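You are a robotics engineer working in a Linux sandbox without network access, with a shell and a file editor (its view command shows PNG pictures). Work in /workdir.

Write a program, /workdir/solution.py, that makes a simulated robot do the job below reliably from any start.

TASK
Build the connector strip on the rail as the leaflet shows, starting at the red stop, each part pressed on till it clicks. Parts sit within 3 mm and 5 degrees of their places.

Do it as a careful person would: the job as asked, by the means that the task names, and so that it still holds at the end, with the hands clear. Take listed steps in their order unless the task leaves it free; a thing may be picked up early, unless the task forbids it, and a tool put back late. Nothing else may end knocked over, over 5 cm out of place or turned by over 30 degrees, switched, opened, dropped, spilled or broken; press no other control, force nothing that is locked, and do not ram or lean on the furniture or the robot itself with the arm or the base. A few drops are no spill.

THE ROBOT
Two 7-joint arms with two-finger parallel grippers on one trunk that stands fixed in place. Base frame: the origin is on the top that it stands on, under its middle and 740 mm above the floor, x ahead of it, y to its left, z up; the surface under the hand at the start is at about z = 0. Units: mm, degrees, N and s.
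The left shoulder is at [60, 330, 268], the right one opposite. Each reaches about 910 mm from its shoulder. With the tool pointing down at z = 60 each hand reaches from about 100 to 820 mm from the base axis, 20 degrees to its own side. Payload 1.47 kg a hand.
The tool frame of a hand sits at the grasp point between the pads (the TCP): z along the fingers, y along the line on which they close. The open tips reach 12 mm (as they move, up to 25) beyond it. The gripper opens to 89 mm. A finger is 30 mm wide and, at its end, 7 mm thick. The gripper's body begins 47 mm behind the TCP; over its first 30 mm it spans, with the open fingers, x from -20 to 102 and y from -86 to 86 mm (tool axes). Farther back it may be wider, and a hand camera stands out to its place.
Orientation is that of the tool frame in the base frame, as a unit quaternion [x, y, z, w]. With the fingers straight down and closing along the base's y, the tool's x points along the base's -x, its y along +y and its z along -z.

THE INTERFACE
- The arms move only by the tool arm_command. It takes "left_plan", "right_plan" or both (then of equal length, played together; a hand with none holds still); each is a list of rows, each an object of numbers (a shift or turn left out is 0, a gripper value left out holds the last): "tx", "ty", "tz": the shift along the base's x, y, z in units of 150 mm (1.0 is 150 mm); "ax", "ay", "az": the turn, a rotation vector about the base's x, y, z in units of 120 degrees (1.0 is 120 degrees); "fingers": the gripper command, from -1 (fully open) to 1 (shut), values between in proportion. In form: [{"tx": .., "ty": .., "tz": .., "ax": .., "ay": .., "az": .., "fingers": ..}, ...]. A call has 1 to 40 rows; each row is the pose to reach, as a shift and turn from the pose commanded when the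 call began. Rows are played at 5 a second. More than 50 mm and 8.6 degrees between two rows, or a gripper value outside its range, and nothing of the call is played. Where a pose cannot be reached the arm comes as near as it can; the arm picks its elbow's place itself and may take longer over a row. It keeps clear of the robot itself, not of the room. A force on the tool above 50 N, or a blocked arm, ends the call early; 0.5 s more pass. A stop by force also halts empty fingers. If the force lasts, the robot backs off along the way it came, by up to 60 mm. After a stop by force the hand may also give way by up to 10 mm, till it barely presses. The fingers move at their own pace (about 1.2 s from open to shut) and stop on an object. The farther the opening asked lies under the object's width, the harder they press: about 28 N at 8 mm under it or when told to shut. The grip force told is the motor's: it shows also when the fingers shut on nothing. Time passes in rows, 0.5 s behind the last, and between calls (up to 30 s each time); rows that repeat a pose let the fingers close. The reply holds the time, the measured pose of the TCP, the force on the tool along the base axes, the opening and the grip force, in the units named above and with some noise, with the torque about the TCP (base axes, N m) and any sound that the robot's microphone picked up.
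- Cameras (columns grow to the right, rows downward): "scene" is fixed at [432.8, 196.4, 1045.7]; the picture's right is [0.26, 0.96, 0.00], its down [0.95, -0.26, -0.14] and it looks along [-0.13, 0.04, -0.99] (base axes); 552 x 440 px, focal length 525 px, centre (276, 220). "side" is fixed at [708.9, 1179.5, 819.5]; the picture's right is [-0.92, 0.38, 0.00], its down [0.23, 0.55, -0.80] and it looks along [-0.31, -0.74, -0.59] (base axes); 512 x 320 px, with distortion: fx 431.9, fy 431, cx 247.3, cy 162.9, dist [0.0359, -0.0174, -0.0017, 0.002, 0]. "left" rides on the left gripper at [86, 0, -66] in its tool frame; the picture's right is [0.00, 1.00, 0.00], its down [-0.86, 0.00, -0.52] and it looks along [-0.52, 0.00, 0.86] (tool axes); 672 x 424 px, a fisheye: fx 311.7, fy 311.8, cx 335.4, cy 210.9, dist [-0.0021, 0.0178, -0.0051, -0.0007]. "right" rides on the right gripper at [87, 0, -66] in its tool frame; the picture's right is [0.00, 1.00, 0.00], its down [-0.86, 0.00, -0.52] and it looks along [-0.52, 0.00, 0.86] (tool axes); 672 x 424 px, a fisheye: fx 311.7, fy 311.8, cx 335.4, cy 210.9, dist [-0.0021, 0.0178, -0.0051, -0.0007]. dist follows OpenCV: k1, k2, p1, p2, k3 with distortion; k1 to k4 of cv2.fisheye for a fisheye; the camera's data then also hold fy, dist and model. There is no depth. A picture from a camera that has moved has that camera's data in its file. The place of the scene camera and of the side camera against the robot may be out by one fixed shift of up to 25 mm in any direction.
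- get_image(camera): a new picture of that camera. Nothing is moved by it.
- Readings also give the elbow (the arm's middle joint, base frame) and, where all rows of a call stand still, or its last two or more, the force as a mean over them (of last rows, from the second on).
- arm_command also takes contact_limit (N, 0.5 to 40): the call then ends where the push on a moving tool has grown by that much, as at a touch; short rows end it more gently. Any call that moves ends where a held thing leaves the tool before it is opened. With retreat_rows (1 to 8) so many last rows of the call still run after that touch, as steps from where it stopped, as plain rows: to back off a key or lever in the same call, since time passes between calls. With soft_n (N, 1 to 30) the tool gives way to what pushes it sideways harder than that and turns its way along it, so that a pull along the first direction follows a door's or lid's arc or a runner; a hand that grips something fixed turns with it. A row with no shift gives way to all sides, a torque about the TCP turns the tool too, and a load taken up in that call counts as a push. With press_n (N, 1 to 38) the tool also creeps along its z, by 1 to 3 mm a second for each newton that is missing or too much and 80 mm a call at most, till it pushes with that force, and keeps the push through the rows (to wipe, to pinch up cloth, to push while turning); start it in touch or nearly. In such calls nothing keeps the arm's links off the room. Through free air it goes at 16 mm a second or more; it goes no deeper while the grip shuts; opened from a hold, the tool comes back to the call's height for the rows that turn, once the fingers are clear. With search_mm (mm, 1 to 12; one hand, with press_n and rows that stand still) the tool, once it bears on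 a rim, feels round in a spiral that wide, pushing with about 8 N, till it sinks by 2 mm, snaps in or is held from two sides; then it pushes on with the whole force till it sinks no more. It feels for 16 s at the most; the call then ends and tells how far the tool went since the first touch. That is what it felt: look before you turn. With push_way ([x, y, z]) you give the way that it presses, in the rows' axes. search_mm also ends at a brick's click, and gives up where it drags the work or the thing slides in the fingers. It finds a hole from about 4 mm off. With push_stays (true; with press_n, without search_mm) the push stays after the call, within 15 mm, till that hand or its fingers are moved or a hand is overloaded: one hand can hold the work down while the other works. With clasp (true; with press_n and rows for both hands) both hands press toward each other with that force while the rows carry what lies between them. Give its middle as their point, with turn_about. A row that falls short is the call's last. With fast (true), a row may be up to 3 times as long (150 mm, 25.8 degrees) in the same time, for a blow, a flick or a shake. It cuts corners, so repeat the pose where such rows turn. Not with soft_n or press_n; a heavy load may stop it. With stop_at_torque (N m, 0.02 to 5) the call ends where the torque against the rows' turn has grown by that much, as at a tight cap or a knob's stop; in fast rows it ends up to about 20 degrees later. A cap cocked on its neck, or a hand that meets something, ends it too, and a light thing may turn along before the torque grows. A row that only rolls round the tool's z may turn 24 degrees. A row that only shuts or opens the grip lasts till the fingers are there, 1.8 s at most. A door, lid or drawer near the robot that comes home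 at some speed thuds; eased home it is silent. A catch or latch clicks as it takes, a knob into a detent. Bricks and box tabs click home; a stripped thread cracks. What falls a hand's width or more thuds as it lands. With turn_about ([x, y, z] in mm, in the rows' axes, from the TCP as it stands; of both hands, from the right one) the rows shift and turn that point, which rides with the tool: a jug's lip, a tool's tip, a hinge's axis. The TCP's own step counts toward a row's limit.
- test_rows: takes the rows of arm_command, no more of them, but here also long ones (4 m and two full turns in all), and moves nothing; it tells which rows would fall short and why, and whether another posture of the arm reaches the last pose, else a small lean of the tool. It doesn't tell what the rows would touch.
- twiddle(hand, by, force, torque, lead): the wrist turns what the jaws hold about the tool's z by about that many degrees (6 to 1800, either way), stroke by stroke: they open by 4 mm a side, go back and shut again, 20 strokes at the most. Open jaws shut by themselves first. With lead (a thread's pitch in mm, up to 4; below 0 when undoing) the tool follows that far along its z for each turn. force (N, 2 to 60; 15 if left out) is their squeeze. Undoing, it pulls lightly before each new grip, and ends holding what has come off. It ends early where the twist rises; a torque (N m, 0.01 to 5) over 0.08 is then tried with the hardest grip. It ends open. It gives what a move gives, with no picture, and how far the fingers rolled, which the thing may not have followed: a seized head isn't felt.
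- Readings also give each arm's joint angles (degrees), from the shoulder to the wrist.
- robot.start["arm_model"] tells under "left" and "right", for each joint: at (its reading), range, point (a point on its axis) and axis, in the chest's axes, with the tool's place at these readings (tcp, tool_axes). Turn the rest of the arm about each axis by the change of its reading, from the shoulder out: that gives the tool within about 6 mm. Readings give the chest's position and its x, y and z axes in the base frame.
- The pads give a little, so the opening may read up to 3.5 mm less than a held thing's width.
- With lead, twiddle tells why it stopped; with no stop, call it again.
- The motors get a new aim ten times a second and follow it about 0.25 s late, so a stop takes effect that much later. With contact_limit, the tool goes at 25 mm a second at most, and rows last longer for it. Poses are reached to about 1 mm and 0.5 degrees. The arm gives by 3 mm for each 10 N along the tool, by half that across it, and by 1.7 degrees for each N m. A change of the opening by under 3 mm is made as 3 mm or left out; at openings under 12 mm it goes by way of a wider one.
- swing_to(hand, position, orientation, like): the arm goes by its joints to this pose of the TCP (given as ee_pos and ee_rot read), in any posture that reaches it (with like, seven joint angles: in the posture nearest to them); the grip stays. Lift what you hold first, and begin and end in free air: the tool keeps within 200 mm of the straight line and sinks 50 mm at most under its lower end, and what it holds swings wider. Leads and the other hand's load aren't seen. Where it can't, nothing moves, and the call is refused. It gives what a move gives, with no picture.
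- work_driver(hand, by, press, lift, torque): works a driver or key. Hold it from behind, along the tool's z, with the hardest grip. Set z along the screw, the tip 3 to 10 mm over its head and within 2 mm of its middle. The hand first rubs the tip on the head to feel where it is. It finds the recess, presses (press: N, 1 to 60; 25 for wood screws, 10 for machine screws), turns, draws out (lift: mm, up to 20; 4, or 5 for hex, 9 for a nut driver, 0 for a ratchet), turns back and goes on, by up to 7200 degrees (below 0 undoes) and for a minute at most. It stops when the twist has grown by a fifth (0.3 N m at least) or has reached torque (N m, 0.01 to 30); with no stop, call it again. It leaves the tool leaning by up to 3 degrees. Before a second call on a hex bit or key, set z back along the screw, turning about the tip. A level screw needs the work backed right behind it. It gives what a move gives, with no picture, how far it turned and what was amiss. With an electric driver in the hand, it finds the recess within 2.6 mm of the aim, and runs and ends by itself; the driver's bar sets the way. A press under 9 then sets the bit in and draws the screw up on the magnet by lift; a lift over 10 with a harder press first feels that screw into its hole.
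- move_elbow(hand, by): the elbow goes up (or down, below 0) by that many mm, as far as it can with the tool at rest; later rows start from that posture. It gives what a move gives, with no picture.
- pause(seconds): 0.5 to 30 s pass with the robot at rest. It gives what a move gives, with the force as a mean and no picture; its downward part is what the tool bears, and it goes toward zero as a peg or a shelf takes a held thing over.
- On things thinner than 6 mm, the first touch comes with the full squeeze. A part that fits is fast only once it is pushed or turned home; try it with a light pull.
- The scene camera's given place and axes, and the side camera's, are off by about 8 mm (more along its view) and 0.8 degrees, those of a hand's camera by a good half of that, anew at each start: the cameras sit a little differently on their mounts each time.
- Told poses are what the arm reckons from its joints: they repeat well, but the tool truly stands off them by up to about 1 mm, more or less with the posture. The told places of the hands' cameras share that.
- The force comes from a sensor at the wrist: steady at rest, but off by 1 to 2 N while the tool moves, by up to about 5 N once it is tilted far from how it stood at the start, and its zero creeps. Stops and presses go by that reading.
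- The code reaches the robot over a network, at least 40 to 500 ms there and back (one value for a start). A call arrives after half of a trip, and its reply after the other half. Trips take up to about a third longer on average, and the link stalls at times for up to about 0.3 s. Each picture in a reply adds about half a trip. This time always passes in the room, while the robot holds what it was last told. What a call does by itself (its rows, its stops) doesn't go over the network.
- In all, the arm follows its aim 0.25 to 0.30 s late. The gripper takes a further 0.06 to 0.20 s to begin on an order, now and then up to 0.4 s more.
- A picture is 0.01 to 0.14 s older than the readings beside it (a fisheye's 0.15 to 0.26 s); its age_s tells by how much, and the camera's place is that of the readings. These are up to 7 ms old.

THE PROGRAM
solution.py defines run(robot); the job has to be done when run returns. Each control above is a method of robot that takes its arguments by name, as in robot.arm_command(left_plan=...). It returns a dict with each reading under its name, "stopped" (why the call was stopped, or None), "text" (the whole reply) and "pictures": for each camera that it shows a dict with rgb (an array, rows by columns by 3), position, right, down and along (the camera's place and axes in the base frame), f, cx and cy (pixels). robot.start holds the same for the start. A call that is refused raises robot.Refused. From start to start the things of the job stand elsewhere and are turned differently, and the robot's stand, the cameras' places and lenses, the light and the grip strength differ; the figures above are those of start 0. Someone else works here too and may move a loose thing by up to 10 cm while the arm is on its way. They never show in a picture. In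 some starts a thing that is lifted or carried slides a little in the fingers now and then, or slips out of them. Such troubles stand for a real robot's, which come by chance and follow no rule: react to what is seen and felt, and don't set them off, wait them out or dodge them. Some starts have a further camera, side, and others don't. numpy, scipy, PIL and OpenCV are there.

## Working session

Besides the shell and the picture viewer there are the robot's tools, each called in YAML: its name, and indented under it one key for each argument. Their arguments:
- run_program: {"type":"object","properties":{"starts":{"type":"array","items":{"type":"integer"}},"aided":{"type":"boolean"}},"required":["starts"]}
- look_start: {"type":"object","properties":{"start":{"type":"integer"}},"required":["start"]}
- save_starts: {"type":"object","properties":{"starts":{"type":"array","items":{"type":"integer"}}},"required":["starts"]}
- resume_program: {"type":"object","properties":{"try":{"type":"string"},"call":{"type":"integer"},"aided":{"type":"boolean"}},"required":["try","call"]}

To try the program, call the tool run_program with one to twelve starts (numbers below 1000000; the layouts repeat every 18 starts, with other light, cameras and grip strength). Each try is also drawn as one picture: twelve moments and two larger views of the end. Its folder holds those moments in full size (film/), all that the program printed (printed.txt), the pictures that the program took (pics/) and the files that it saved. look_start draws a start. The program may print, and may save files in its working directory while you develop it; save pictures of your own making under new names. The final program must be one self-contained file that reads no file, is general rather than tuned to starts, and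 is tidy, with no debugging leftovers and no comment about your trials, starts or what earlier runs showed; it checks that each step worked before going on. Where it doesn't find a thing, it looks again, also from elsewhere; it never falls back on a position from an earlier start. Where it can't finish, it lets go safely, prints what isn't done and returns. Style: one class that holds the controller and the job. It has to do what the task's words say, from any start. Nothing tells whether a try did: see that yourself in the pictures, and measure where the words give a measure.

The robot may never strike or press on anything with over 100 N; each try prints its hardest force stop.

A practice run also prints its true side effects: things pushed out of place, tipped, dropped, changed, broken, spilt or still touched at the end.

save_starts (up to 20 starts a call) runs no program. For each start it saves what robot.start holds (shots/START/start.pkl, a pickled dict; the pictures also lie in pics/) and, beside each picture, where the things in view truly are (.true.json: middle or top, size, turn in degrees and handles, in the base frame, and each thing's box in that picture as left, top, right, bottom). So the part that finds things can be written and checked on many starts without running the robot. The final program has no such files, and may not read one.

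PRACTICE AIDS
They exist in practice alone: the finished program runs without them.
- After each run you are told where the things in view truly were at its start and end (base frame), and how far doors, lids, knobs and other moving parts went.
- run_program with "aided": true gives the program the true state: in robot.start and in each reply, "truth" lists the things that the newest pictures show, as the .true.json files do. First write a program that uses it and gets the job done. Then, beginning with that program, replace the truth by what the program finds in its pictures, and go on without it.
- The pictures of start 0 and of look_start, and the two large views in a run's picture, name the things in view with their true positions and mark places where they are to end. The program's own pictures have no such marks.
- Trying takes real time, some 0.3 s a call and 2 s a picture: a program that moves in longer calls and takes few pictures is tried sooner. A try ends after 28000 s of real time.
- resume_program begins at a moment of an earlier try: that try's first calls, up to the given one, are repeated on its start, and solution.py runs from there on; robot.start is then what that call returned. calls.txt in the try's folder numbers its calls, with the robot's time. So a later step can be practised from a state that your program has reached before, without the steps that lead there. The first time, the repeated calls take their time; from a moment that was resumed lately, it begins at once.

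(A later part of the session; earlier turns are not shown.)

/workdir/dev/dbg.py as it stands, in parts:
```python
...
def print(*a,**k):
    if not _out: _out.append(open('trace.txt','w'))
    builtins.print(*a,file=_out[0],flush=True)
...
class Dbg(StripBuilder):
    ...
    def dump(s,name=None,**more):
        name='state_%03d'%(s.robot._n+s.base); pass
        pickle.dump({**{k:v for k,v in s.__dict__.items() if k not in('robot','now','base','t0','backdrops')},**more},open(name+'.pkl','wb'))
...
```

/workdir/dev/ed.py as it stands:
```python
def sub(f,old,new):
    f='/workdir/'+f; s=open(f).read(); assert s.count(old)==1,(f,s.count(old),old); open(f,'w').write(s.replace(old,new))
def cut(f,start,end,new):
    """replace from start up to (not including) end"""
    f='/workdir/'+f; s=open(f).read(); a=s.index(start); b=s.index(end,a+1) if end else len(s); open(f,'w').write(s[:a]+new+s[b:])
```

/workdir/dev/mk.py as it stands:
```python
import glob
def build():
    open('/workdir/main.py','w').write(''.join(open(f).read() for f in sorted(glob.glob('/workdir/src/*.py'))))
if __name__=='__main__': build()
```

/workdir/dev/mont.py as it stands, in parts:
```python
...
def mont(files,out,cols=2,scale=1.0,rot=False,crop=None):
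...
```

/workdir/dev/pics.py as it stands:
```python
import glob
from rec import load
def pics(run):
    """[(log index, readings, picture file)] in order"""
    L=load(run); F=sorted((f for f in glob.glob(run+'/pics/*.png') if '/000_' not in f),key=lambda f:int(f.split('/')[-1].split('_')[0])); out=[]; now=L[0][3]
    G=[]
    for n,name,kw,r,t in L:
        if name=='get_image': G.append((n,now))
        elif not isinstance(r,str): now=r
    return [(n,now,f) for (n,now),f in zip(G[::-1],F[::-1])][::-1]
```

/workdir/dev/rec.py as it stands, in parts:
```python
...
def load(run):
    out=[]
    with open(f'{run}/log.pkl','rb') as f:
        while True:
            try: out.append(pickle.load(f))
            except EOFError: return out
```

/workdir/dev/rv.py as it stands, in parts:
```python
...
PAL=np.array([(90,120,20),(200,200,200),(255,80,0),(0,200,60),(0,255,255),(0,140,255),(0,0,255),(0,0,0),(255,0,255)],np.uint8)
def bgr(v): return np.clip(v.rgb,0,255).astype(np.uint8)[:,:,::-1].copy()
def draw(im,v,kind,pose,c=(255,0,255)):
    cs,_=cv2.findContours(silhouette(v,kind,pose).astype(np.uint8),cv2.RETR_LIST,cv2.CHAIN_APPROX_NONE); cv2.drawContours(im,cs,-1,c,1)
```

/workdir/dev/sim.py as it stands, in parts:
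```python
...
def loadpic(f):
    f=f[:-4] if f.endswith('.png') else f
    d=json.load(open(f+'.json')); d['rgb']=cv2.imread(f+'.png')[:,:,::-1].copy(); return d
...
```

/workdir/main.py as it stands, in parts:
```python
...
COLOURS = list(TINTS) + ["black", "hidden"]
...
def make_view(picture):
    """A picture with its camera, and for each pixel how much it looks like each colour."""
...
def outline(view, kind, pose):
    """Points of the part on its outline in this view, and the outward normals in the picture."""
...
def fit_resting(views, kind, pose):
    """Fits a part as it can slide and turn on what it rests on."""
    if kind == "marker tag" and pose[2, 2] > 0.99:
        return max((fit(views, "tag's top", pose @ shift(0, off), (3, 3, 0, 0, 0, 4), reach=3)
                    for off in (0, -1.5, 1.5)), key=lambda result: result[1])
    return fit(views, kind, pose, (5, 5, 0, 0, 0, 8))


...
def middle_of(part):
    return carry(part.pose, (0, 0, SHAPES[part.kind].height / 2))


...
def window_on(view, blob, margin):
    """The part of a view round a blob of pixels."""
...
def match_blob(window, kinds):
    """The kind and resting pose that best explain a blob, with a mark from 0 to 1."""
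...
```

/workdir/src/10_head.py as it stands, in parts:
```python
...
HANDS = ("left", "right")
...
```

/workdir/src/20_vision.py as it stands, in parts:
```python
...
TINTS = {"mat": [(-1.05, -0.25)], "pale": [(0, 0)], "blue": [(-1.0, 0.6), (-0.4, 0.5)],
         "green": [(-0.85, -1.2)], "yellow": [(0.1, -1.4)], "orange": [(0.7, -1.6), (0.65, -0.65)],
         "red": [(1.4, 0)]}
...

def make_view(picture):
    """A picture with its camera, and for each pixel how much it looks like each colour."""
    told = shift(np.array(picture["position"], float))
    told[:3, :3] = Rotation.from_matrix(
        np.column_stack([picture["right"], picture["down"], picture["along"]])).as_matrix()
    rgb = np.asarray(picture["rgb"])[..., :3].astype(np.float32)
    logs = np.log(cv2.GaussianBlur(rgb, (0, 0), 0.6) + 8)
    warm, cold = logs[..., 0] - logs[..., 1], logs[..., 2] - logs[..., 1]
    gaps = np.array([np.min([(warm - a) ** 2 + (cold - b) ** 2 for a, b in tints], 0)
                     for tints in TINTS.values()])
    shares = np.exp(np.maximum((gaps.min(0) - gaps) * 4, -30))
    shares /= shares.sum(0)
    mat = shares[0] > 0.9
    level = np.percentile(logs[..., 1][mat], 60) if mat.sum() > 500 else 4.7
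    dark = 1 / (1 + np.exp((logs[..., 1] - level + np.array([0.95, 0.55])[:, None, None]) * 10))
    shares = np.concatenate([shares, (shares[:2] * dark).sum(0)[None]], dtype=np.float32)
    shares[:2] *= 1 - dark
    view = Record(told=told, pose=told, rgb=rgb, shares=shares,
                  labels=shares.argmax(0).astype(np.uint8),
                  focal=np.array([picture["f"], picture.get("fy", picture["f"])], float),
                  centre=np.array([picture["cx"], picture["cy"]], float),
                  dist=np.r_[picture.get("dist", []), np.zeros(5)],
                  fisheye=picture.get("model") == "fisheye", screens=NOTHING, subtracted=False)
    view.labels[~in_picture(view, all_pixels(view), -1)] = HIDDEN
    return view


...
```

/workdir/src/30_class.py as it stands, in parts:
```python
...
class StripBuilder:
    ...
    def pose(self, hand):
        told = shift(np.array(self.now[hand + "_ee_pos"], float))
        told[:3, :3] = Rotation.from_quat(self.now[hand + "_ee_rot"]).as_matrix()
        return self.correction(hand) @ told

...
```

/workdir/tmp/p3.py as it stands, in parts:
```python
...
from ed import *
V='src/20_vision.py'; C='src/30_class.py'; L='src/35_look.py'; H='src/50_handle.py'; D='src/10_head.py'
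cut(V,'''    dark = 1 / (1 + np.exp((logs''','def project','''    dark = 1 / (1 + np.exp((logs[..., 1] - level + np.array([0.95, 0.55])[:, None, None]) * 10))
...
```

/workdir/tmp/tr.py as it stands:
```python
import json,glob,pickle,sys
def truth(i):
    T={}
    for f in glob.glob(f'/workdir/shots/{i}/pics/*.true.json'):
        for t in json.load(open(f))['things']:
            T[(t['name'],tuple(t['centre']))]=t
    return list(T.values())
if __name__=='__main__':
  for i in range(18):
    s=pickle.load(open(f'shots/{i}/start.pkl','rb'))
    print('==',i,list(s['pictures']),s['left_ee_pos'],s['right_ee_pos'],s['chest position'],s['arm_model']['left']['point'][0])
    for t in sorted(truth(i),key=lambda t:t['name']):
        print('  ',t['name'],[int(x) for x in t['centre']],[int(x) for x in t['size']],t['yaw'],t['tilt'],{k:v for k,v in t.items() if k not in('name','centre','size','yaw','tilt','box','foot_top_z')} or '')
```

run_program:
  starts: [199,200,201,202,203,204]

```text
start 199: the program ran to its end; ended at 1552 s after 1138 calls; force stops 0; side effects: none; picture: runs/031_start199/film.png
truly, at the start (base frame, mm): end clamp middle [380.0, -171.0, 6.0], turned -80.0 degrees; phase terminal middle [362.0, 132.0, 8.0], turned -177.0 degrees; phase terminal middle [288.0, 4.0, 8.0], turned 129.0 degrees; phase terminal middle [185.0, 232.0, 8.0], turned 136.0 degrees; partition plate middle [293.0, -215.0, 34.0], turned -90.0 degrees; neutral terminal middle [92.0, -445.0, 8.0], turned -119.0 degrees; neutral terminal middle [105.0, 3.0, 8.0], turned -10.0 degrees; earth terminal middle [187.0, 139.0, 8.0], turned 61.0 degrees; earth terminal middle [366.0, -446.0, 8.0], turned -31.0 degrees; end clamp middle [335.0, -99.0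, 6.0], turned 13.0 degrees; plug-in bridge middle [369.0, -238.0, 4.0], turned 17.0 degrees; plug-in bridge middle [263.0, -142.0, 4.0], turned -142.0 degrees; marker tag middle [360.0, -365.0, 6.0], turned 158.0 degrees; leaflet middle [532.0, -34.0, 133.0], turned -88.0 degrees
truly, at the end (base frame, mm): end clamp middle [195.0, -161.0, 41.0], turned 90.0 degrees; phase terminal middle [195.0, -66.0, 45.0], turned -90.0 degrees; phase terminal middle [195.0, -50.0, 45.0], turned -90.0 degrees; phase terminal middle [195.0, -81.0, 45.0], turned -90.0 degrees; partition plate middle [195.0, -91.0, 49.0], turned -90.0 degrees; neutral terminal middle [195.0, -116.0, 45.0], turned 90.0 degrees; neutral terminal middle [195.0, -101.0, 45.0], turned 90.0 degrees; earth terminal middle [195.0, -132.0, 45.0], turned 90.0 degrees; earth terminal middle [195.0, -147.0, 45.0], turned 90.0 degrees; end clamp middle [195.0, -36.0, 41.0], turned -90.0 degrees; plug-in bridge middle [195.0, -66.0, 72.0], turned -90.0 degrees; plug-in bridge middle [195.0, -109.0, 72.0], turned -90.0 degrees; marker tag middle [195.0, -161.0, 67.0], turned -90.0 degrees; leaflet middle [532.0, -34.0, 133.0], turned -88.0 degrees
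setback with 7 of 13 parts home: the part touched something on its way down
the strip is built: every part has clicked home

start 200: the program ran to its end; ended at 2066 s after 1336 calls; force stops 0; side effects: none; picture: runs/031_start200/film.png
truly, at the start (base frame, mm): end clamp middle [439.0, 447.0, 6.0], turned -110.0 degrees; phase terminal middle [544.0, 398.0, 8.0], turned -165.0 degrees; phase terminal middle [384.0, 164.0, 8.0], turned -47.0 degrees; phase terminal middle [490.0, 235.0, 8.0], turned -119.0 degrees; partition plate middle [267.0, 65.0, 34.0], turned -135.0 degrees; neutral terminal middle [126.0, 130.0, 8.0], turned -113.0 degrees; neutral terminal middle [179.0, 247.0, 8.0], turned 141.0 degrees; earth terminal middle [225.0, 364.0, 8.0], turned 38.0 degrees; earth terminal middle [64.0, -112.0, 8.0], turned 65.0 degrees; end clamp middle [277.0, 315.0, 6.0], turned -171.0 degrees; plug-in bridge middle [321.0, 7.0, 4.0], turned 38.0 degrees; plug-in bridge middle [318.0, 124.0, 4.0], turned 170.0 degrees; marker tag middle [329.0, -161.0, 6.0], turned 122.0 degrees; leaflet middle [575.0, 8.0, 133.0], turned -140.0 degrees
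truly, at the end (base frame, mm): end clamp middle [236.0, 173.0, 41.0], turned 45.0 degrees; phase terminal middle [293.0, 229.0, 45.0], turned 45.0 degrees; phase terminal middle [314.0, 251.0, 45.0], turned -135.0 degrees; phase terminal middle [304.0, 240.0, 45.0], turned -135.0 degrees; partition plate middle [286.0, 222.0, 49.0], turned -135.0 degrees; neutral terminal middle [268.0, 204.0, 45.0], turned -135.0 degrees; neutral terminal middle [279.0, 215.0, 45.0], turned -135.0 degrees; earth terminal middle [257.0, 193.0, 45.0], turned 45.0 degrees; earth terminal middle [246.0, 182.0, 45.0], turned 45.0 degrees; end clamp middle [324.0, 261.0, 41.0], turned -135.0 degrees; plug-in bridge middle [304.0, 240.0, 72.0], turned 45.0 degrees; plug-in bridge middle [273.0, 210.0, 72.0], turned -135.0 degrees; marker tag middle [539.0, 254.0, 6.0], turned -87.0 degrees; leaflet middle [575.0, 8.0, 133.0], turned -140.0 degrees
setback with 12 of 13 parts home: the fingers missed the part
setback with 12 of 13 parts home: the part is not where it was
setback with 12 of 13 parts home: the part is not where it was
setback with 12 of 13 parts home: the part is not where it was
setback with 12 of 13 parts home: the part is not where it was
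setback with 12 of 13 parts home: the part is not where it was
setback with 12 of 13 parts home: the part is not where it was
setback with 12 of 13 parts home: the part is not where it was
setback with 12 of 13 parts home: the part is not where it was
setback with 12 of 13 parts home: the part is not where it was
setback with 12 of 13 parts home: the part is not where it was
setback with 12 of 13 parts home: the part is not where it was
setback with 12 of 13 parts home: the part is not where it was
setback with 12 of 13 parts home: the part is not where it was
setback with 12 of 13 parts home: the part is not where it was
setback with 12 of 13 parts home: the part is not where it was
setback with 12 of 13 parts home: the part is not where it was
setback with 12 of 13 parts home: the part is not where it was
setback with 12 of 13 parts home: the part is not where it was
setback with 12 of 13 parts home: the part is not where it was
setback with 12 of 13 parts home: the part is not where it was
setback with 12 of 13 parts home: the part is not where it was
setback with 12 of 13 parts home: the part is not where it was
not done: step 13, the marker tag

start 201: the program ran to its end; ended at 1761 s after 1177 calls; force stops 0; side effects: none; picture: runs/031_start201/film.png
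truly, at the start (base frame, mm): end clamp middle [228.0, 334.0, 6.0], turned -40.0 degrees; phase terminal middle [508.0, 263.0, 8.0], turned -94.0 degrees; phase terminal middle [338.0, 29.0, 8.0], turned 113.0 degrees; phase terminal middle [548.0, 417.0, 8.0], turned 159.0 degrees; partition plate middle [267.0, 65.0, 34.0], turned -135.0 degrees; neutral terminal middle [372.0, 363.0, 8.0], turned -125.0 degrees; neutral terminal middle [357.0, 137.0, 8.0], turned -159.0 degrees; earth terminal middle [417.0, 228.0, 8.0], turned 74.0 degrees; earth terminal middle [99.0, 70.0, 8.0], turned -145.0 degrees; end clamp middle [186.0, -185.0, 6.0], turned 175.0 degrees; plug-in bridge middle [70.0, -51.0, 4.0], turned 140.0 degrees; plug-in bridge middle [33.0, 141.0, 4.0], turned -135.0 degrees; marker tag middle [138.0, 247.0, 6.0], turned 121.0 degrees; leaflet middle [507.0, -38.0, 133.0], turned -134.0 degrees
truly, at the end (base frame, mm): end clamp middle [324.0, 261.0, 41.0], turned 45.0 degrees; phase terminal middle [314.0, 251.0, 45.0], turned 45.0 degrees; phase terminal middle [304.0, 240.0, 45.0], turned -135.0 degrees; phase terminal middle [293.0, 229.0, 45.0], turned -135.0 degrees; partition plate middle [286.0, 222.0, 49.0], turned -135.0 degrees; neutral terminal middle [268.0, 204.0, 45.0], turned 45.0 degrees; neutral terminal middle [279.0, 215.0, 45.0], turned 45.0 degrees; earth terminal middle [257.0, 193.0, 45.0], turned 45.0 degrees; earth terminal middle [246.0, 182.0, 45.0], turned 45.0 degrees; end clamp middle [236.0, 173.0, 41.0], turned 45.0 degrees; plug-in bridge middle [304.0, 240.0, 72.0], turned 45.0 degrees; plug-in bridge middle [273.0, 210.0, 72.0], turned -135.0 degrees; marker tag middle [236.0, 173.0, 67.0], turned -135.0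 degrees; leaflet middle [507.0, -38.0, 133.0], turned -134.0 degrees
setback with 10 of 13 parts home: the fingers missed the part
the strip is built: every part has clicked home

start 202: the program ran to its end; ended at 1940 s after 1066 calls; force stops 0; side effects: none; picture: runs/031_start202/film.png
truly, at the start (base frame, mm): end clamp middle [336.0, 390.0, 6.0], turned 15.0 degrees; phase terminal middle [669.0, 248.0, 8.0], turned 78.0 degrees; phase terminal middle [202.0, 289.0, 8.0], turned 173.0 degrees; phase terminal middle [600.0, 421.0, 8.0], turned -93.0 degrees; partition plate middle [267.0, 65.0, 34.0], turned -135.0 degrees; neutral terminal middle [491.0, 198.0, 8.0], turned 36.0 degrees; neutral terminal middle [428.0, 134.0, 8.0], turned -46.0 degrees; earth terminal middle [333.0, 21.0, 8.0], turned -71.0 degrees; earth terminal middle [375.0, 71.0, 8.0], turned -86.0 degrees; end clamp middle [97.0, 73.0, 6.0], turned -167.0 degrees; plug-in bridge middle [387.0, 288.0, 7.0], turned 98.0 degrees; plug-in bridge middle [-26.0, 107.0, 4.0], turned 68.0 degrees; marker tag middle [200.0, -139.0, 6.0], turned 55.0 degrees; leaflet middle [525.0, -64.0, 133.0], turned -148.0 degrees
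truly, at the end (base frame, mm): end clamp middle [324.0, 261.0, 41.0], turned 45.0 degrees; phase terminal middle [293.0, 229.0, 45.0], turned -135.0 degrees; phase terminal middle [314.0, 251.0, 45.0], turned -135.0 degrees; phase terminal middle [304.0, 240.0, 45.0], turned 45.0 degrees; partition plate middle [286.0, 222.0, 49.0], turned -135.0 degrees; neutral terminal middle [268.0, 204.0, 45.0], turned -135.0 degrees; neutral terminal middle [279.0, 215.0, 45.0], turned -135.0 degrees; earth terminal middle [246.0, 182.0, 45.0], turned 45.0 degrees; earth terminal middle [257.0, 193.0, 45.0], turned 45.0 degrees; end clamp middle [236.0, 173.0, 41.0], turned 45.0 degrees; plug-in bridge middle [304.0, 240.0, 72.0], turned -134.0 degrees; plug-in bridge middle [273.0, 210.0, 72.0], turned -135.0 degrees; marker tag middle [236.0, 173.0, 67.0], turned -135.0 degrees; leaflet middle [525.0, -64.0, 133.0], turned -148.0 degrees
the strip is built: every part has clicked home

start 203: the program ran to its end; ended at 2054 s after 1137 calls; force stops 0; side effects: none; picture: runs/031_start203/film.png
truly, at the start (base frame, mm): end clamp middle [308.0, 506.0, 6.0], turned 139.0 degrees; phase terminal middle [11.0, 134.0, 8.0], turned 168.0 degrees; phase terminal middle [373.0, 384.0, 8.0], turned -179.0 degrees; phase terminal middle [278.0, 354.0, 8.0], turned -30.0 degrees; partition plate middle [293.0, 85.0, 34.0], turned -90.0 degrees; neutral terminal middle [375.0, -82.0, 8.0], turned 127.0 degrees; neutral terminal middle [222.0, 496.0, 8.0], turned -68.0 degrees; earth terminal middle [369.0, 215.0, 8.0], turned -95.0 degrees; earth terminal middle [138.0, 234.0, 26.0], turned 174.0 degrees; end clamp middle [376.0, -195.0, 6.0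], turned 15.0 degrees; plug-in bridge middle [261.0, 192.0, 4.0], turned 45.0 degrees; plug-in bridge middle [86.0, 106.0, 4.0], turned 159.0 degrees; marker tag middle [154.0, -149.0, 6.0], turned 71.0 degrees; leaflet middle [546.0, 132.0, 133.0], turned -85.0 degrees
truly, at the end (base frame, mm): end clamp middle [195.0, 264.0, 41.0], turned -90.0 degrees; phase terminal middle [195.0, 250.0, 45.0], turned -90.0 degrees; phase terminal middle [195.0, 234.0, 45.0], turned -90.0 degrees; phase terminal middle [195.0, 219.0, 45.0], turned -90.0 degrees; partition plate middle [195.0, 209.0, 49.0], turned -90.0 degrees; neutral terminal middle [195.0, 184.0, 45.0], turned -90.0 degrees; neutral terminal middle [195.0, 199.0, 45.0], turned -90.0 degrees; earth terminal middle [195.0, 153.0, 45.0], turned -90.0 degrees; earth terminal middle [195.0, 168.0, 45.0], turned 90.0 degrees; end clamp middle [195.0, 139.0, 41.0], turned -90.0 degrees; plug-in bridge middle [195.0, 234.0, 72.0], turned -90.0 degrees; plug-in bridge middle [195.0, 191.0, 72.0], turned -90.0 degrees; marker tag middle [195.0, 139.0, 67.0], turned 91.0 degrees
setback with 1 of 13 parts home: there is no way to the part's next place
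setback with 6 of 13 parts home: the part slipped out of the fingers
setback with 8 of 13 parts home: the part slipped out of the fingers
the strip is built: every part has clicked home

start 204: the program ran to its end; ended at 1881 s after 1213 calls; force stops 0; side effects: none; picture: runs/031_start204/film.png
truly, at the start (base frame, mm): end clamp middle [105.0, 139.0, 6.0], turned 152.0 degrees; phase terminal middle [100.0, -226.0, 8.0], turned -132.0 degrees; phase terminal middle [262.0, 129.0, 8.0], turned -80.0 degrees; phase terminal middle [345.0, 202.0, 8.0], turned 123.0 degrees; partition plate middle [293.0, -215.0, 34.0], turned -90.0 degrees; neutral terminal middle [185.0, -401.0, 8.0], turned -32.0 degrees; neutral terminal middle [332.0, -16.0, 8.0], turned 112.0 degrees; earth terminal middle [362.0, -122.0, 8.0], turned -165.0 degrees; earth terminal middle [425.0, -404.0, 8.0], turned -63.0 degrees; end clamp middle [361.0, -301.0, 6.0], turned -163.0 degrees; plug-in bridge middle [83.0, -119.0, 4.0], turned -135.0 degrees; plug-in bridge middle [241.0, -58.0, 8.0], turned 74.0 degrees; marker tag middle [192.0, -470.0, 6.0], turned 84.0 degrees; leaflet middle [550.0, -29.0, 133.0], turned -100.0 degrees
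truly, at the end (base frame, mm): end clamp middle [195.0, -36.0, 41.0], turned 90.0 degrees; phase terminal middle [195.0, -66.0, 45.0], turned 90.0 degrees; phase terminal middle [195.0, -50.0, 45.0], turned 90.0 degrees; phase terminal middle [195.0, -81.0, 45.0], turned 90.0 degrees; partition plate middle [195.0, -91.0, 49.0], turned -90.0 degrees; neutral terminal middle [195.0, -116.0, 45.0], turned 90.0 degrees; neutral terminal middle [195.0, -101.0, 45.0], turned 90.0 degrees; earth terminal middle [195.0, -132.0, 45.0], turned -90.0 degrees; earth terminal middle [195.0, -147.0, 45.0], turned 90.0 degrees; end clamp middle [195.0, -161.0, 41.0], turned -90.0 degrees; plug-in bridge middle [195.0, -66.0, 72.0], turned -90.0 degrees; plug-in bridge middle [195.0, -109.0, 72.0], turned -90.0 degrees; marker tag middle [195.0, -161.0, 67.0], turned 90.0 degrees; leaflet middle [550.0, -29.0, 133.0], turned -100.0 degrees
setback with 12 of 13 parts home: the part is not where it was
setback with 12 of 13 parts home: the part is not where it was
setback with 12 of 13 parts home: the part is not where it was
the strip is built: every part has clicked home
```

```bash
cd /workdir; ls runs/031_start200; ls runs/031_start200/pics | grep png | wc -l;  ls runs/031_start200/pics | grep png | tail -100 | tr '\n' ' '; tail -5 runs/031_start200/calls.txt; cat dev/rv.py; cat dev/rec.py; cat tmp/d2.py; cat dev/mont.py
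```

```text
calls.txt
film
film.png
pics
printed.txt
solution.py
190
1396_left.png 139_left.png 1402_left.png 143_left.png 146_left.png 152_left.png 155_left.png 160_left.png 163_left.png 175_left.png 187_left.png 190_left.png 194_left.png 199_left.png 234_right.png 237_right.png 250_right.png 261_right.png 264_right.png 272_right.png 277_right.png 311_right.png 314_right.png 322_right.png 332_right.png 336_right.png 341_right.png 346_right.png 378_left.png 381_left.png 389_left.png 404_right.png 407_right.png 412_right.png 418_right.png 445_right.png 448_right.png 456_right.png 460_right.png 490_right.png 493_right.png 504_right.png 519_left.png 522_left.png 530_left.png 540_left.png 543_left.png 548_left.png 552_left.png 576_right.png 579_right.png 585_right.png 597_right.png 600_right.png 607_right.png 616_right.png 620_right.png 627_right.png 632_right.png 662_left.png 665_left.png 673_left.png 687_right.png 690_right.png 694_right.png 699_right.png 732_left.png 735_left.png 743_left.png 755_left.png 758_left.png 765_left.png 779_right.png 782_right.png 789_right.png 795_right.png 822_right.png 825_right.png 837_right.png 846_right.png 849_right.png 853_right.png 858_right.png 884_right.png 887_right.png 895_right.png 907_right.png 910_right.png 919_right.png 922_right.png 936_right.png 939_right.png 943_right.png 947_right.png 950_right.png 970_right.png 973_right.png 980_right.png 995_left.png 998_left.png 1331 2059.2 s pause
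1332 2059.3 s get_image
1333 2062.1 s swing_to
1334 2063.6 s swing_to
1335 2066.4 s swing_to
"""rebuild a view of a run: b,v=review(run,call)"""
import sys; sys.path[:0]=['/workdir/dev']
from sim import *
from pics import pics
import glob,re
def rundir(r): return glob.glob('/workdir/runs/%03d_*'%r)[0] if isinstance(r,int) else '/workdir/runs/'+r
def state(r,call):
    run=rundir(r); S=sorted(glob.glob(run+'/state_*.pkl'),key=lambda f:int(re.findall(r'(\d+)\.pkl',f)[0]))
    f=([f for f in S if int(re.findall(r'(\d+)\.pkl',f)[0])<=call] or S[:1])[-1]
    b=StripBuilder(Fake(0)); b.__dict__.update(pickle.load(open(f,'rb')))
    if 'mounts' in vars(b): b.calibrations={h:Record(mount=m,errors=0.0,rail=b.rail_by_hand[h]) for h,m in b.mounts.items()}; b.shunned={h:[] for h in HANDS}
    return b
def review(r,call,b=None):
    run=rundir(r); b=b or state(r,call)
    from rec import load
    base=0
    n,now,f=[p for p in pics(run) if p[0]+base<=call][-1]
    b.now=now; h=f.split('_')[-1][:-4]
    if h in b.calibrations: b.rail=b.calibrations[h].rail; b.working=h
    return b,b.picture(h,loadpic(f))
PAL=np.array([(90,120,20),(200,200,200),(255,80,0),(0,200,60),(0,255,255),(0,140,255),(0,0,255),(0,0,0),(255,0,255)],np.uint8)
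def bgr(v): return np.clip(v.rgb,0,255).astype(np.uint8)[:,:,::-1].copy()
def draw(im,v,kind,pose,c=(255,0,255)):
    cs,_=cv2.findContours(silhouette(v,kind,pose).astype(np.uint8),cv2.RETR_LIST,cv2.CHAIN_APPROX_NONE); cv2.drawContours(im,cs,-1,c,1)
import pickle,time
class Rec:
    """logs every call and reply (without pixels) to log.pkl"""
    def __init__(s,robot):
        s._r=robot; s.Refused=robot.Refused; s.start=robot.start; s._f=open('log.pkl','wb'); s._n=0; s._put('start',{},robot.start)
    def _put(s,name,kw,r):
        if isinstance(r,dict):
            r=dict(r); r['pictures']={c:{k:v for k,v in p.items() if k!='rgb'} for c,p in r.get('pictures',{}).items()}
        pickle.dump((s._n,name,kw,r,time.time()),s._f); s._f.flush()
    def __getattr__(s,name):
        def call(**kw):
            s._n+=1
            try: r=getattr(s._r,name)(**kw)
            except s.Refused as e:
                s._put(name,kw,str(e)); raise
            s._put(name,kw,r); return r
        return call
def load(run):
    out=[]
    with open(f'{run}/log.pkl','rb') as f:
        while True:
            try: out.append(pickle.load(f))
            except EOFError: return out
import sys; sys.path[:0]=['/workdir/dev']
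from rv import *
from rec import load
def at(run,call):
    b=state(run,call); L=load('runs/'+run); b.now=[r for n,_,_,r,_ in L if n<=call and not isinstance(r,str) and 'left_ee_pos' in r][-1]
    for k,v in vars(StripBuilder(Fake(0))).items():
        if k not in vars(b): setattr(b,k,v)
    return b
import cv2,numpy as np,sys
def mont(files,out,cols=2,scale=1.0,rot=False,crop=None):
    ims=[]
    for f in files:
        im=cv2.imread(f) if isinstance(f,str) else f
        if crop: im=im[crop[1]:crop[3],crop[0]:crop[2]]
        if rot: im=im[::-1,::-1].copy()
        im=cv2.resize(im,None,fx=scale,fy=scale,interpolation=cv2.INTER_CUBIC if scale>1 else cv2.INTER_AREA)
        if isinstance(f,str): cv2.putText(im,f.split('/')[-1][:-4],(3,14),0,.5,(0,255,255),1)
        ims.append(im)
    H=max(i.shape[0] for i in ims);W=max(i.shape[1] for i in ims)
    ims=[cv2.copyMakeBorder(i,0,H-i.shape[0],0,W-i.shape[1],0) for i in ims]
    while len(ims)%cols: ims.append(np.zeros_like(ims[0]))
    cv2.imwrite(out,np.vstack([np.hstack(ims[i:i+cols]) for i in range(0,len(ims),cols)]))
```

```bash
cd /workdir && cat > dev/pp.py <<'EOF'
"""python dev/pp.py RUN cols scale first last [step]: pictures of a plain run by their file numbers"""
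import sys,glob,os; sys.path[:0]=['/workdir/dev']
from mont import mont
F=sorted(glob.glob('/workdir/runs/%s/pics/*.png'%sys.argv[1]),key=lambda f:int(os.path.basename(f).split('_')[0]))
a,b=int(sys.argv[4]),int(sys.argv[5])
F=[f for f in F if a<=int(os.path.basename(f).split('_')[0])<=b][::int(sys.argv[6]) if len(sys.argv)>6 else 1]
mont(F,'/workdir/tmp/a.png',int(sys.argv[2]),float(sys.argv[3]))
EOF
ls runs/031_start200/pics | grep png | sort -n | awk -F_ '$1>1000' | tr '\n' ' '; python dev/pp.py 031_start200 4 0.55 1150 1260
```

```text
1014_left.png 1017_left.png 1115_left.png 1118_left.png 1123_left.png 1127_left.png 1130_left.png 1152_right.png 1155_right.png 1165_right.png 1176_left.png 1179_left.png 1192_left.png 1204_left.png 1209_left.png 1213_left.png 1218_left.png 1222_left.png 1227_left.png 1231_left.png 1236_left.png 1240_left.png 1245_left.png 1250_left.png 1255_left.png 1259_left.png 1264_left.png 1268_left.png 1273_left.png 1277_left.png 1282_left.png 1286_left.png 1291_left.png 1296_left.png 1301_left.png 1305_left.png 1310_left.png 1314_left.png 1319_left.png 1323_left.png 1328_left.png 1332_left.png 1337_left.png 1341_left.png 1347_left.png 1351_left.png 1356_left.png 1360_left.png 1365_left.png 1369_left.png 1374_left.png 1378_left.png 1383_left.png 1387_left.png 1392_left.png 1396_left.png 1402_left.png 
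```

View /workdir/tmp/a.png

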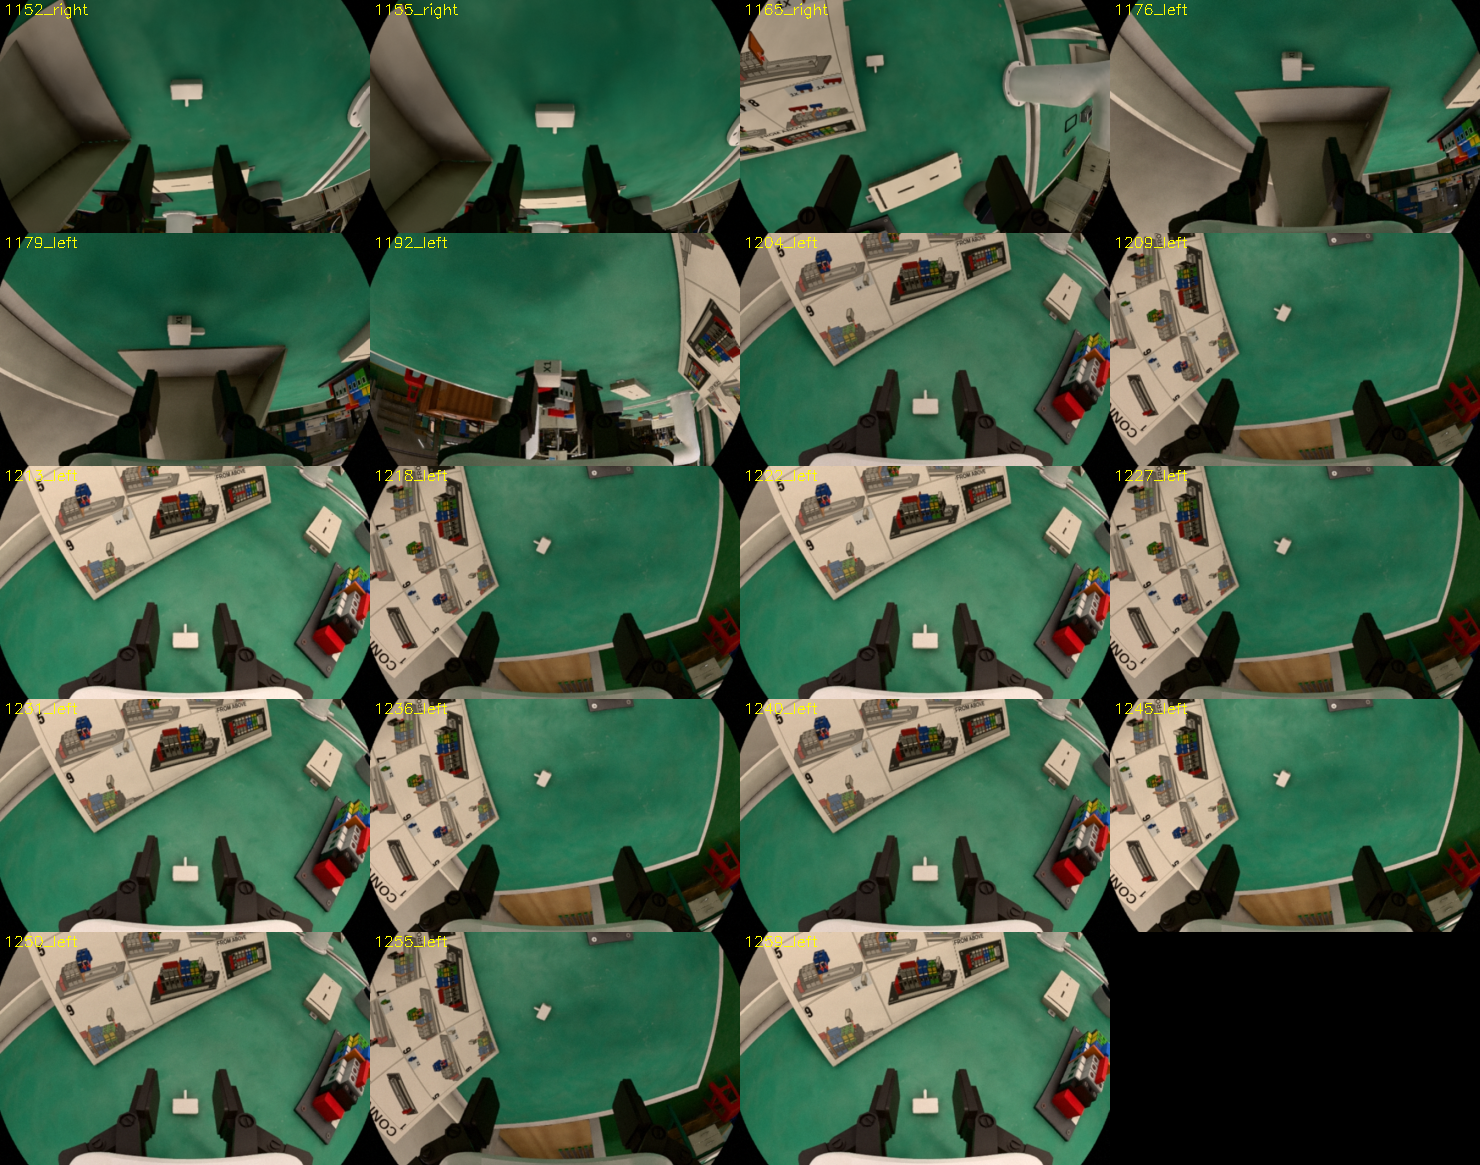

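```bash
cd /workdir && cat dev/sim.py | head -60; cat runs/031_start200/pics/1213_left.json | tr -d '\n ' | cut -c1-600; echo; sed -n '1140,1165p' runs/031_start200/calls.txt | tr '\n' ';'
```

```text
"""offline scenes from the saved truth"""
import sys,pickle; sys.path[:0]=['/workdir','/workdir/dev','/workdir/tmp']
from main import *
from tr import truth
np.set_printoptions(precision=2,suppress=True,linewidth=170)
class Fake:
    Refused=type('Refused',(Exception,),{})
    def __init__(s,i): s.start=pickle.load(open(f'/workdir/shots/{i}/start.pkl','rb'))
def fixtures(b,T):
    p=[t for t in T if t['name']=='partition plate'][0]; yaw=(p['yaw']+180)%-180
    P=shift(*p['centre'][:2])@turn('z',yaw)
    b.rail=P@shift(-115.7,-95.5); b.holder=shift(201.5,95.5)
    l=[t for t in T if t['name']=='leaflet'][0]
    b.leaflet=shift(*l['centre'][:2])@turn('z',l['yaw'])@shift(0,-96)
import json
def loadpic(f):
    f=f[:-4] if f.endswith('.png') else f
    d=json.load(open(f+'.json')); d['rgb']=cv2.imread(f+'.png')[:,:,::-1].copy(); return d
def tri(obs):
    A=np.zeros((3,3));b=np.zeros(3)
    for v,uv in obs:
        d=rays(v,uv); M=np.eye(3)-np.outer(d,d); A+=M; b+=M@v.pose[:3,3]
    return np.linalg.solve(A,b)
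def ortho(v,T,w,h,res):
    a=(np.arange(int(w/res))+.5)*res-w/2; b=-((np.arange(int(h/res))+.5)*res-h/2)
    G=np.stack([*np.meshgrid(a,b),np.zeros((len(b),len(a)))],-1)
    uv=project(v,carry(T,G)).astype(np.float32)
    return np.clip(cv2.remap(v.rgb,uv[...,0],uv[...,1],cv2.INTER_CUBIC),0,255).astype(np.uint8)[:,:,::-1].copy()

VERBOSE=1
KIND=lambda t: t['name'] if t['name']!='plug-in bridge' else ('red bridge' if max(t['size'])>35 else 'blue bridge')
def scene(i,flip=0,rng=np.random.default_rng(1)):
    """builder with the true layout (head direction guessed), arms parked"""
    b=StripBuilder(Fake(i)); T=truth(i); fixtures(b,T); b.surveyed=True; b.now=dict(b.now)
    def trav(h,q):
        p=b.route(h,q)
        if p is None:
            if VERBOSE: print('   fail',h,np.degrees(b.joints(h)).round(),'>',np.degrees(q).round(),b.arm_room(h,np.array([b.joints(h),q]),b.opening(h),b.obstacles(h,at_once=True),b.held))
            return False
        b.trails[h]+=[b.joints(h)]+p[:-1]; b.legs=getattr(b,'legs',0)+len(p)
        b.now[h+'_joint angles']=np.degrees(q); P=tool_poses(b.arms[h],q)[0]; b.now[h+'_ee_pos']=P[:3,3]; b.now[h+'_ee_rot']=Rotation.from_matrix(P[:3,:3]).as_quat(); return True
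    b.travel=trav; b.calibrations={h:Record(mount=np.eye(4),errors=0.0,rail=b.rail) for h in HANDS}
    for t in T:
        if t['name']=='leaflet': continue
        k=KIND(t); f=SHAPES[k]
        if k=='partition plate': pose=b.slot(k)
        elif t['centre'][2]>20: pose=shift(*t['centre'][:2])@turn('z',t['yaw'])
        else: pose=shift(*t['centre'][:2])@turn('z',t['yaw']+90+(-90 if 'bridge' in k else 180 if k=='marker tag' else 0)+flip*rng.uniform(0,360))@resting_poses(k)[0]
        b.loose.append(loose_part(k,pose,1,300))
    for h in HANDS:
        q,_=solve_joints(b.arms[h],shift(0,0,370-b.pose(h)[2,3])@b.pose(h),b.joints(h)); b.now[h+'_joint angles']=np.degrees(q[0])
    b.choose_parking(); b.use('left')
    return b
{"position":[535.7,289.5,209.2],"right":[-0.9987,-0.0504,-0.0038],"down":[-0.0423,0.8746,-0.4831],"along":[0.0276,-0.4823,-0.8756],"f":311.7,"cx":335.4,"cy":210.9,"fy":311.8,"dist":[-0.0021,0.0178,-0.0051,-0.0007],"model":"fisheye","age_s":0.251}

1140 1677.3 s arm_command;1141 1679.5 s swing_to;1142 1680.7 s pause;1143 1680.8 s get_image;1144 1685.9 s arm_command;1145 1687.9 s swing_to;1146 1689.0 s pause;1147 1689.1 s get_image;1148 1694.2 s arm_command;1149 1695.9 s arm_command;1150 1698.1 s swing_to;1151 1699.2 s pause;1152 1699.4 s get_image;1153 1703.5 s arm_command;1154 1705.5 s swing_to;1155 1706.6 s pause;1156 1706.7 s get_image;1157 1712.2 s arm_command;1158 1713.9 s arm_command;1159 1716.1 s swing_to;1160 1717.2 s pause;1161 1717.3 s get_image;1162 1722.0 s arm_command;1163 1724.0 s swing_to;1164 1725.2 s pause;1165 1725.3 s get_image;
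```

```bash
cd /workdir && cat > tmp/e1.py <<'EOF'
import sys; sys.path[:0]=['/workdir/dev']
from rv import *
d='runs/031_start200/pics/'
v=make_view(loadpic(d+'1213_left'))
own=(v.labels==COLOURS.index('pale')).astype(np.uint8); n,bl,_,c=cv2.connectedComponentsWithStats(own); blob=bl==bl[312,337]
p=match_blob(window_on(v,blob,25),['marker tag']); print(p.mark,middle_of(p),p.pose[:3,:3])
print(fit_resting([v],'marker tag',p.pose)[1], len(outline(v,'marker tag',p.pose)[0]))
w=make_view(loadpic(d+'1209_left'))
own=(w.labels==COLOURS.index('pale')).astype(np.uint8); n,bl,_,c=cv2.connectedComponentsWithStats(own); blob=bl==bl[146,315]
q=match_blob(window_on(w,blob,25),['marker tag']); print(q.mark,middle_of(q),q.pose[:3,:3])
r=fit_resting([v],'marker tag',q.pose); print(r[1])
ims=[]
for vv,P,box in((v,[p.pose,q.pose],np.s_[250:380,270:400]),(w,[q.pose,p.pose],np.s_[80:210,250:380])):
    im=bgr(vv); ims+=[im[box].copy(),PAL[vv.labels][box]]
    draw(im,vv,'marker tag',P[0]); draw(im,vv,'marker tag',P[1],(0,255,255)); ims.append(im[box])
from mont import mont
mont(ims,'tmp/a.png',6,1.9)
EOF
python tmp/e1.py
```

```text
0.018700345996685516 [526.39 276.19   5.5 ] [[ 0.5   0.   -0.87]
 [-0.87  0.   -0.5 ]
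 [ 0.    1.    0.  ]]
0.013888888888888888 72
0.9094613259668509 [536.71 256.12   5.5 ] [[-1.    0.   -0.04]
 [-0.04  0.    1.  ]
 [ 0.    1.   -0.  ]]
0.44285714285714284
```

View /workdir/tmp/a.png

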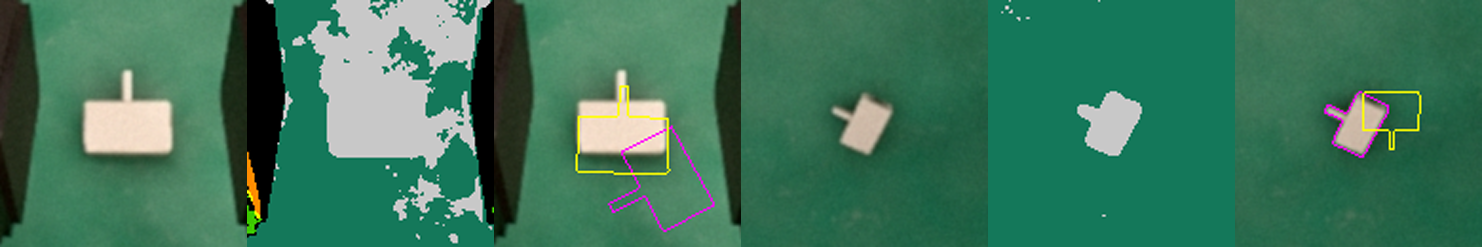

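```bash
cd /workdir && cat > tmp/e2.py <<'EOF'
import sys; sys.path[:0]=['/workdir/dev']
from rv import *
from mont import mont
rng=np.random.default_rng(0); out=[]
for run in sorted(glob.glob('runs/02[7-9]_*')+glob.glob('runs/03*')):
    for h in HANDS:
        F=glob.glob(run+'/pics/*_%s.png'%h)
        if len(F)<5: continue
        R=[]
        for f in rng.choice(F,min(len(F),40),replace=False):
            rgb=cv2.imread(f)[:,:,::-1].astype(np.float32); L=np.log(cv2.GaussianBlur(rgb,(0,0),3)+8); w,c=L[...,0]-L[...,1],L[...,2]-L[...,1]
            m=(w<-0.25)&(c>-0.7)&(c<0.15)&(L[...,1]>4.3); m=cv2.erode(m.astype(np.uint8),np.ones((25,25),np.uint8))>0
            p=(np.abs(w)<0.25)&(np.abs(c)<0.35)&(L[...,1]>5.1)
            if m.sum()>3000 and p.sum()>500:
                t=np.percentile(w[m],97); R.append((np.median(w[m]),np.median(c[m]),t,np.median(c[m&(w>=t)]),np.median(w[p]),np.median(c[p]),f))
        A=np.array([r[:6] for r in R],float); k=A[:,2].argmax(); out.append((A[k,2],R[k][6]))
        print(run[5:],h[0],'mat',np.median(A[:,:2],0),'sheen',A[k,2:4],'pale',np.median(A[:,4:],0))
pickle.dump(sorted(out)[::-1],open('tmp/sheen.pkl','wb'))
EOF
python tmp/e2.py | sort -t'[' -k3,3 | awk 'NR<=12||NR%6==0'
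```

```text
028_start90 l mat [-1.08 -0.23] sheen [-0.41 -0.12] pale [ 0.04 -0.06]
030_start112 l mat [-0.95 -0.31] sheen [-0.42 -0.48] pale [ 0.13 -0.11]
031_start200 l mat [-0.8  -0.31] sheen [-0.43 -0.26] pale [ 0.1  -0.14]
027_start87 l mat [-1.01 -0.33] sheen [-0.43 -0.47] pale [ 0.06 -0.15]
030_start113 r mat [-1.03 -0.31] sheen [-0.45 -0.21] pale [ 0.06 -0.13]
029_start103 l mat [-0.89 -0.19] sheen [-0.45 -0.3 ] pale [ 0.02 -0.01]
028_start90 r mat [-0.99 -0.2 ] sheen [-0.46 -0.11] pale [ 0.04 -0.04]
028_start97 l mat [-1.04 -0.26] sheen [-0.46 -0.45] pale [ 0.05 -0.09]
027_start84 l mat [-1.05 -0.33] sheen [-0.47 -0.53] pale [ 0.04 -0.12]
031_start203 r mat [-0.93 -0.3 ] sheen [-0.48 -0.21] pale [ 0.07 -0.13]
028_start99 l mat [-1.15 -0.22] sheen [-0.48 -0.31] pale [ 0.03 -0.05]
028_start101 r mat [-1.04 -0.33] sheen [-0.49 -0.24] pale [ 0.06 -0.14]
028_start93 r mat [-1.01 -0.32] sheen [-0.52 -0.24] pale [ 0.06 -0.13]
027_start77 l mat [-1.02 -0.21] sheen [-0.54 -0.14] pale [ 0.   -0.03]
027_start77 r mat [-1.   -0.17] sheen [-0.56 -0.11] pale [-0.01 -0.02]
029_start105 r mat [-1.11 -0.26] sheen [-0.58 -0.17] pale [ 0.03 -0.08]
028_start98 l mat [-1.19 -0.22] sheen [-0.61 -0.14] pale [ 0.05 -0.04]
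031_start201 r mat [-1.11 -0.21] sheen [-0.66 -0.15] pale [ 0.02 -0.04]
031_start199 l mat [-1.02 -0.26] sheen [-0.67 -0.21] pale [ 0.03 -0.09]
028_start91 r mat [-1.16 -0.18] sheen [-0.7  -0.12] pale [-0.05 -0.02]
029_start107 l mat [-1.22 -0.28] sheen [-0.73 -0.21] pale [-0.04 -0.1 ]
```

```bash
cd /workdir && cat > tmp/ed1.py <<'EOF'
import sys; sys.path[:0]=['/workdir/dev']
from ed import *
V='src/20_vision.py'
sub(V,'''def make_view(picture):''','''def tint_of_mat(warm, cold):
    """The mat's own tint round each pixel: it pales where the light gleams on it."""
    weights = ((warm < -0.3) & (np.abs(cold + 0.25) < 0.3)).astype(np.float32)
    return [(cv2.blur(weights * tint, (71, 71)) + 0.05 * usual) / (cv2.blur(weights, (71, 71)) + 0.05)
            for tint, usual in zip((warm, cold), TINTS["mat"][0])]


def make_view(picture):''')
sub(V,'''    gaps = np.array([np.min([(warm - a) ** 2 + (cold - b) ** 2 for a, b in tints], 0)
                     for tints in TINTS.values()])
''','''    palette = {**TINTS, "mat": TINTS["mat"] + [tint_of_mat(warm, cold)]}
    gaps = np.array([np.min([(warm - a) ** 2 + (cold - b) ** 2 for a, b in tints], 0)
                     for tints in palette.values()])
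''')
EOF
python tmp/ed1.py && python dev/mk.py && cat > tmp/e3.py <<'EOF'
import sys; sys.path[:0]=['/workdir/dev']
from rv import *
from mont import mont
import final_v1 as old
F=['runs/031_start200/pics/1213_left.png']+[f for _,f in pickle.load(open('tmp/sheen.pkl','rb'))[:9:2]]
if len(sys.argv)>1: F=sys.argv[1:]
ims=[]
for f in F:
    p=loadpic(f); v=make_view(p); o=old.make_view(p); ims+=[bgr(v),PAL[o.labels],PAL[v.labels]]
mont(ims,'tmp/a.png',3,0.6)
EOF
python tmp/e3.py
```

```text
(no output)
```

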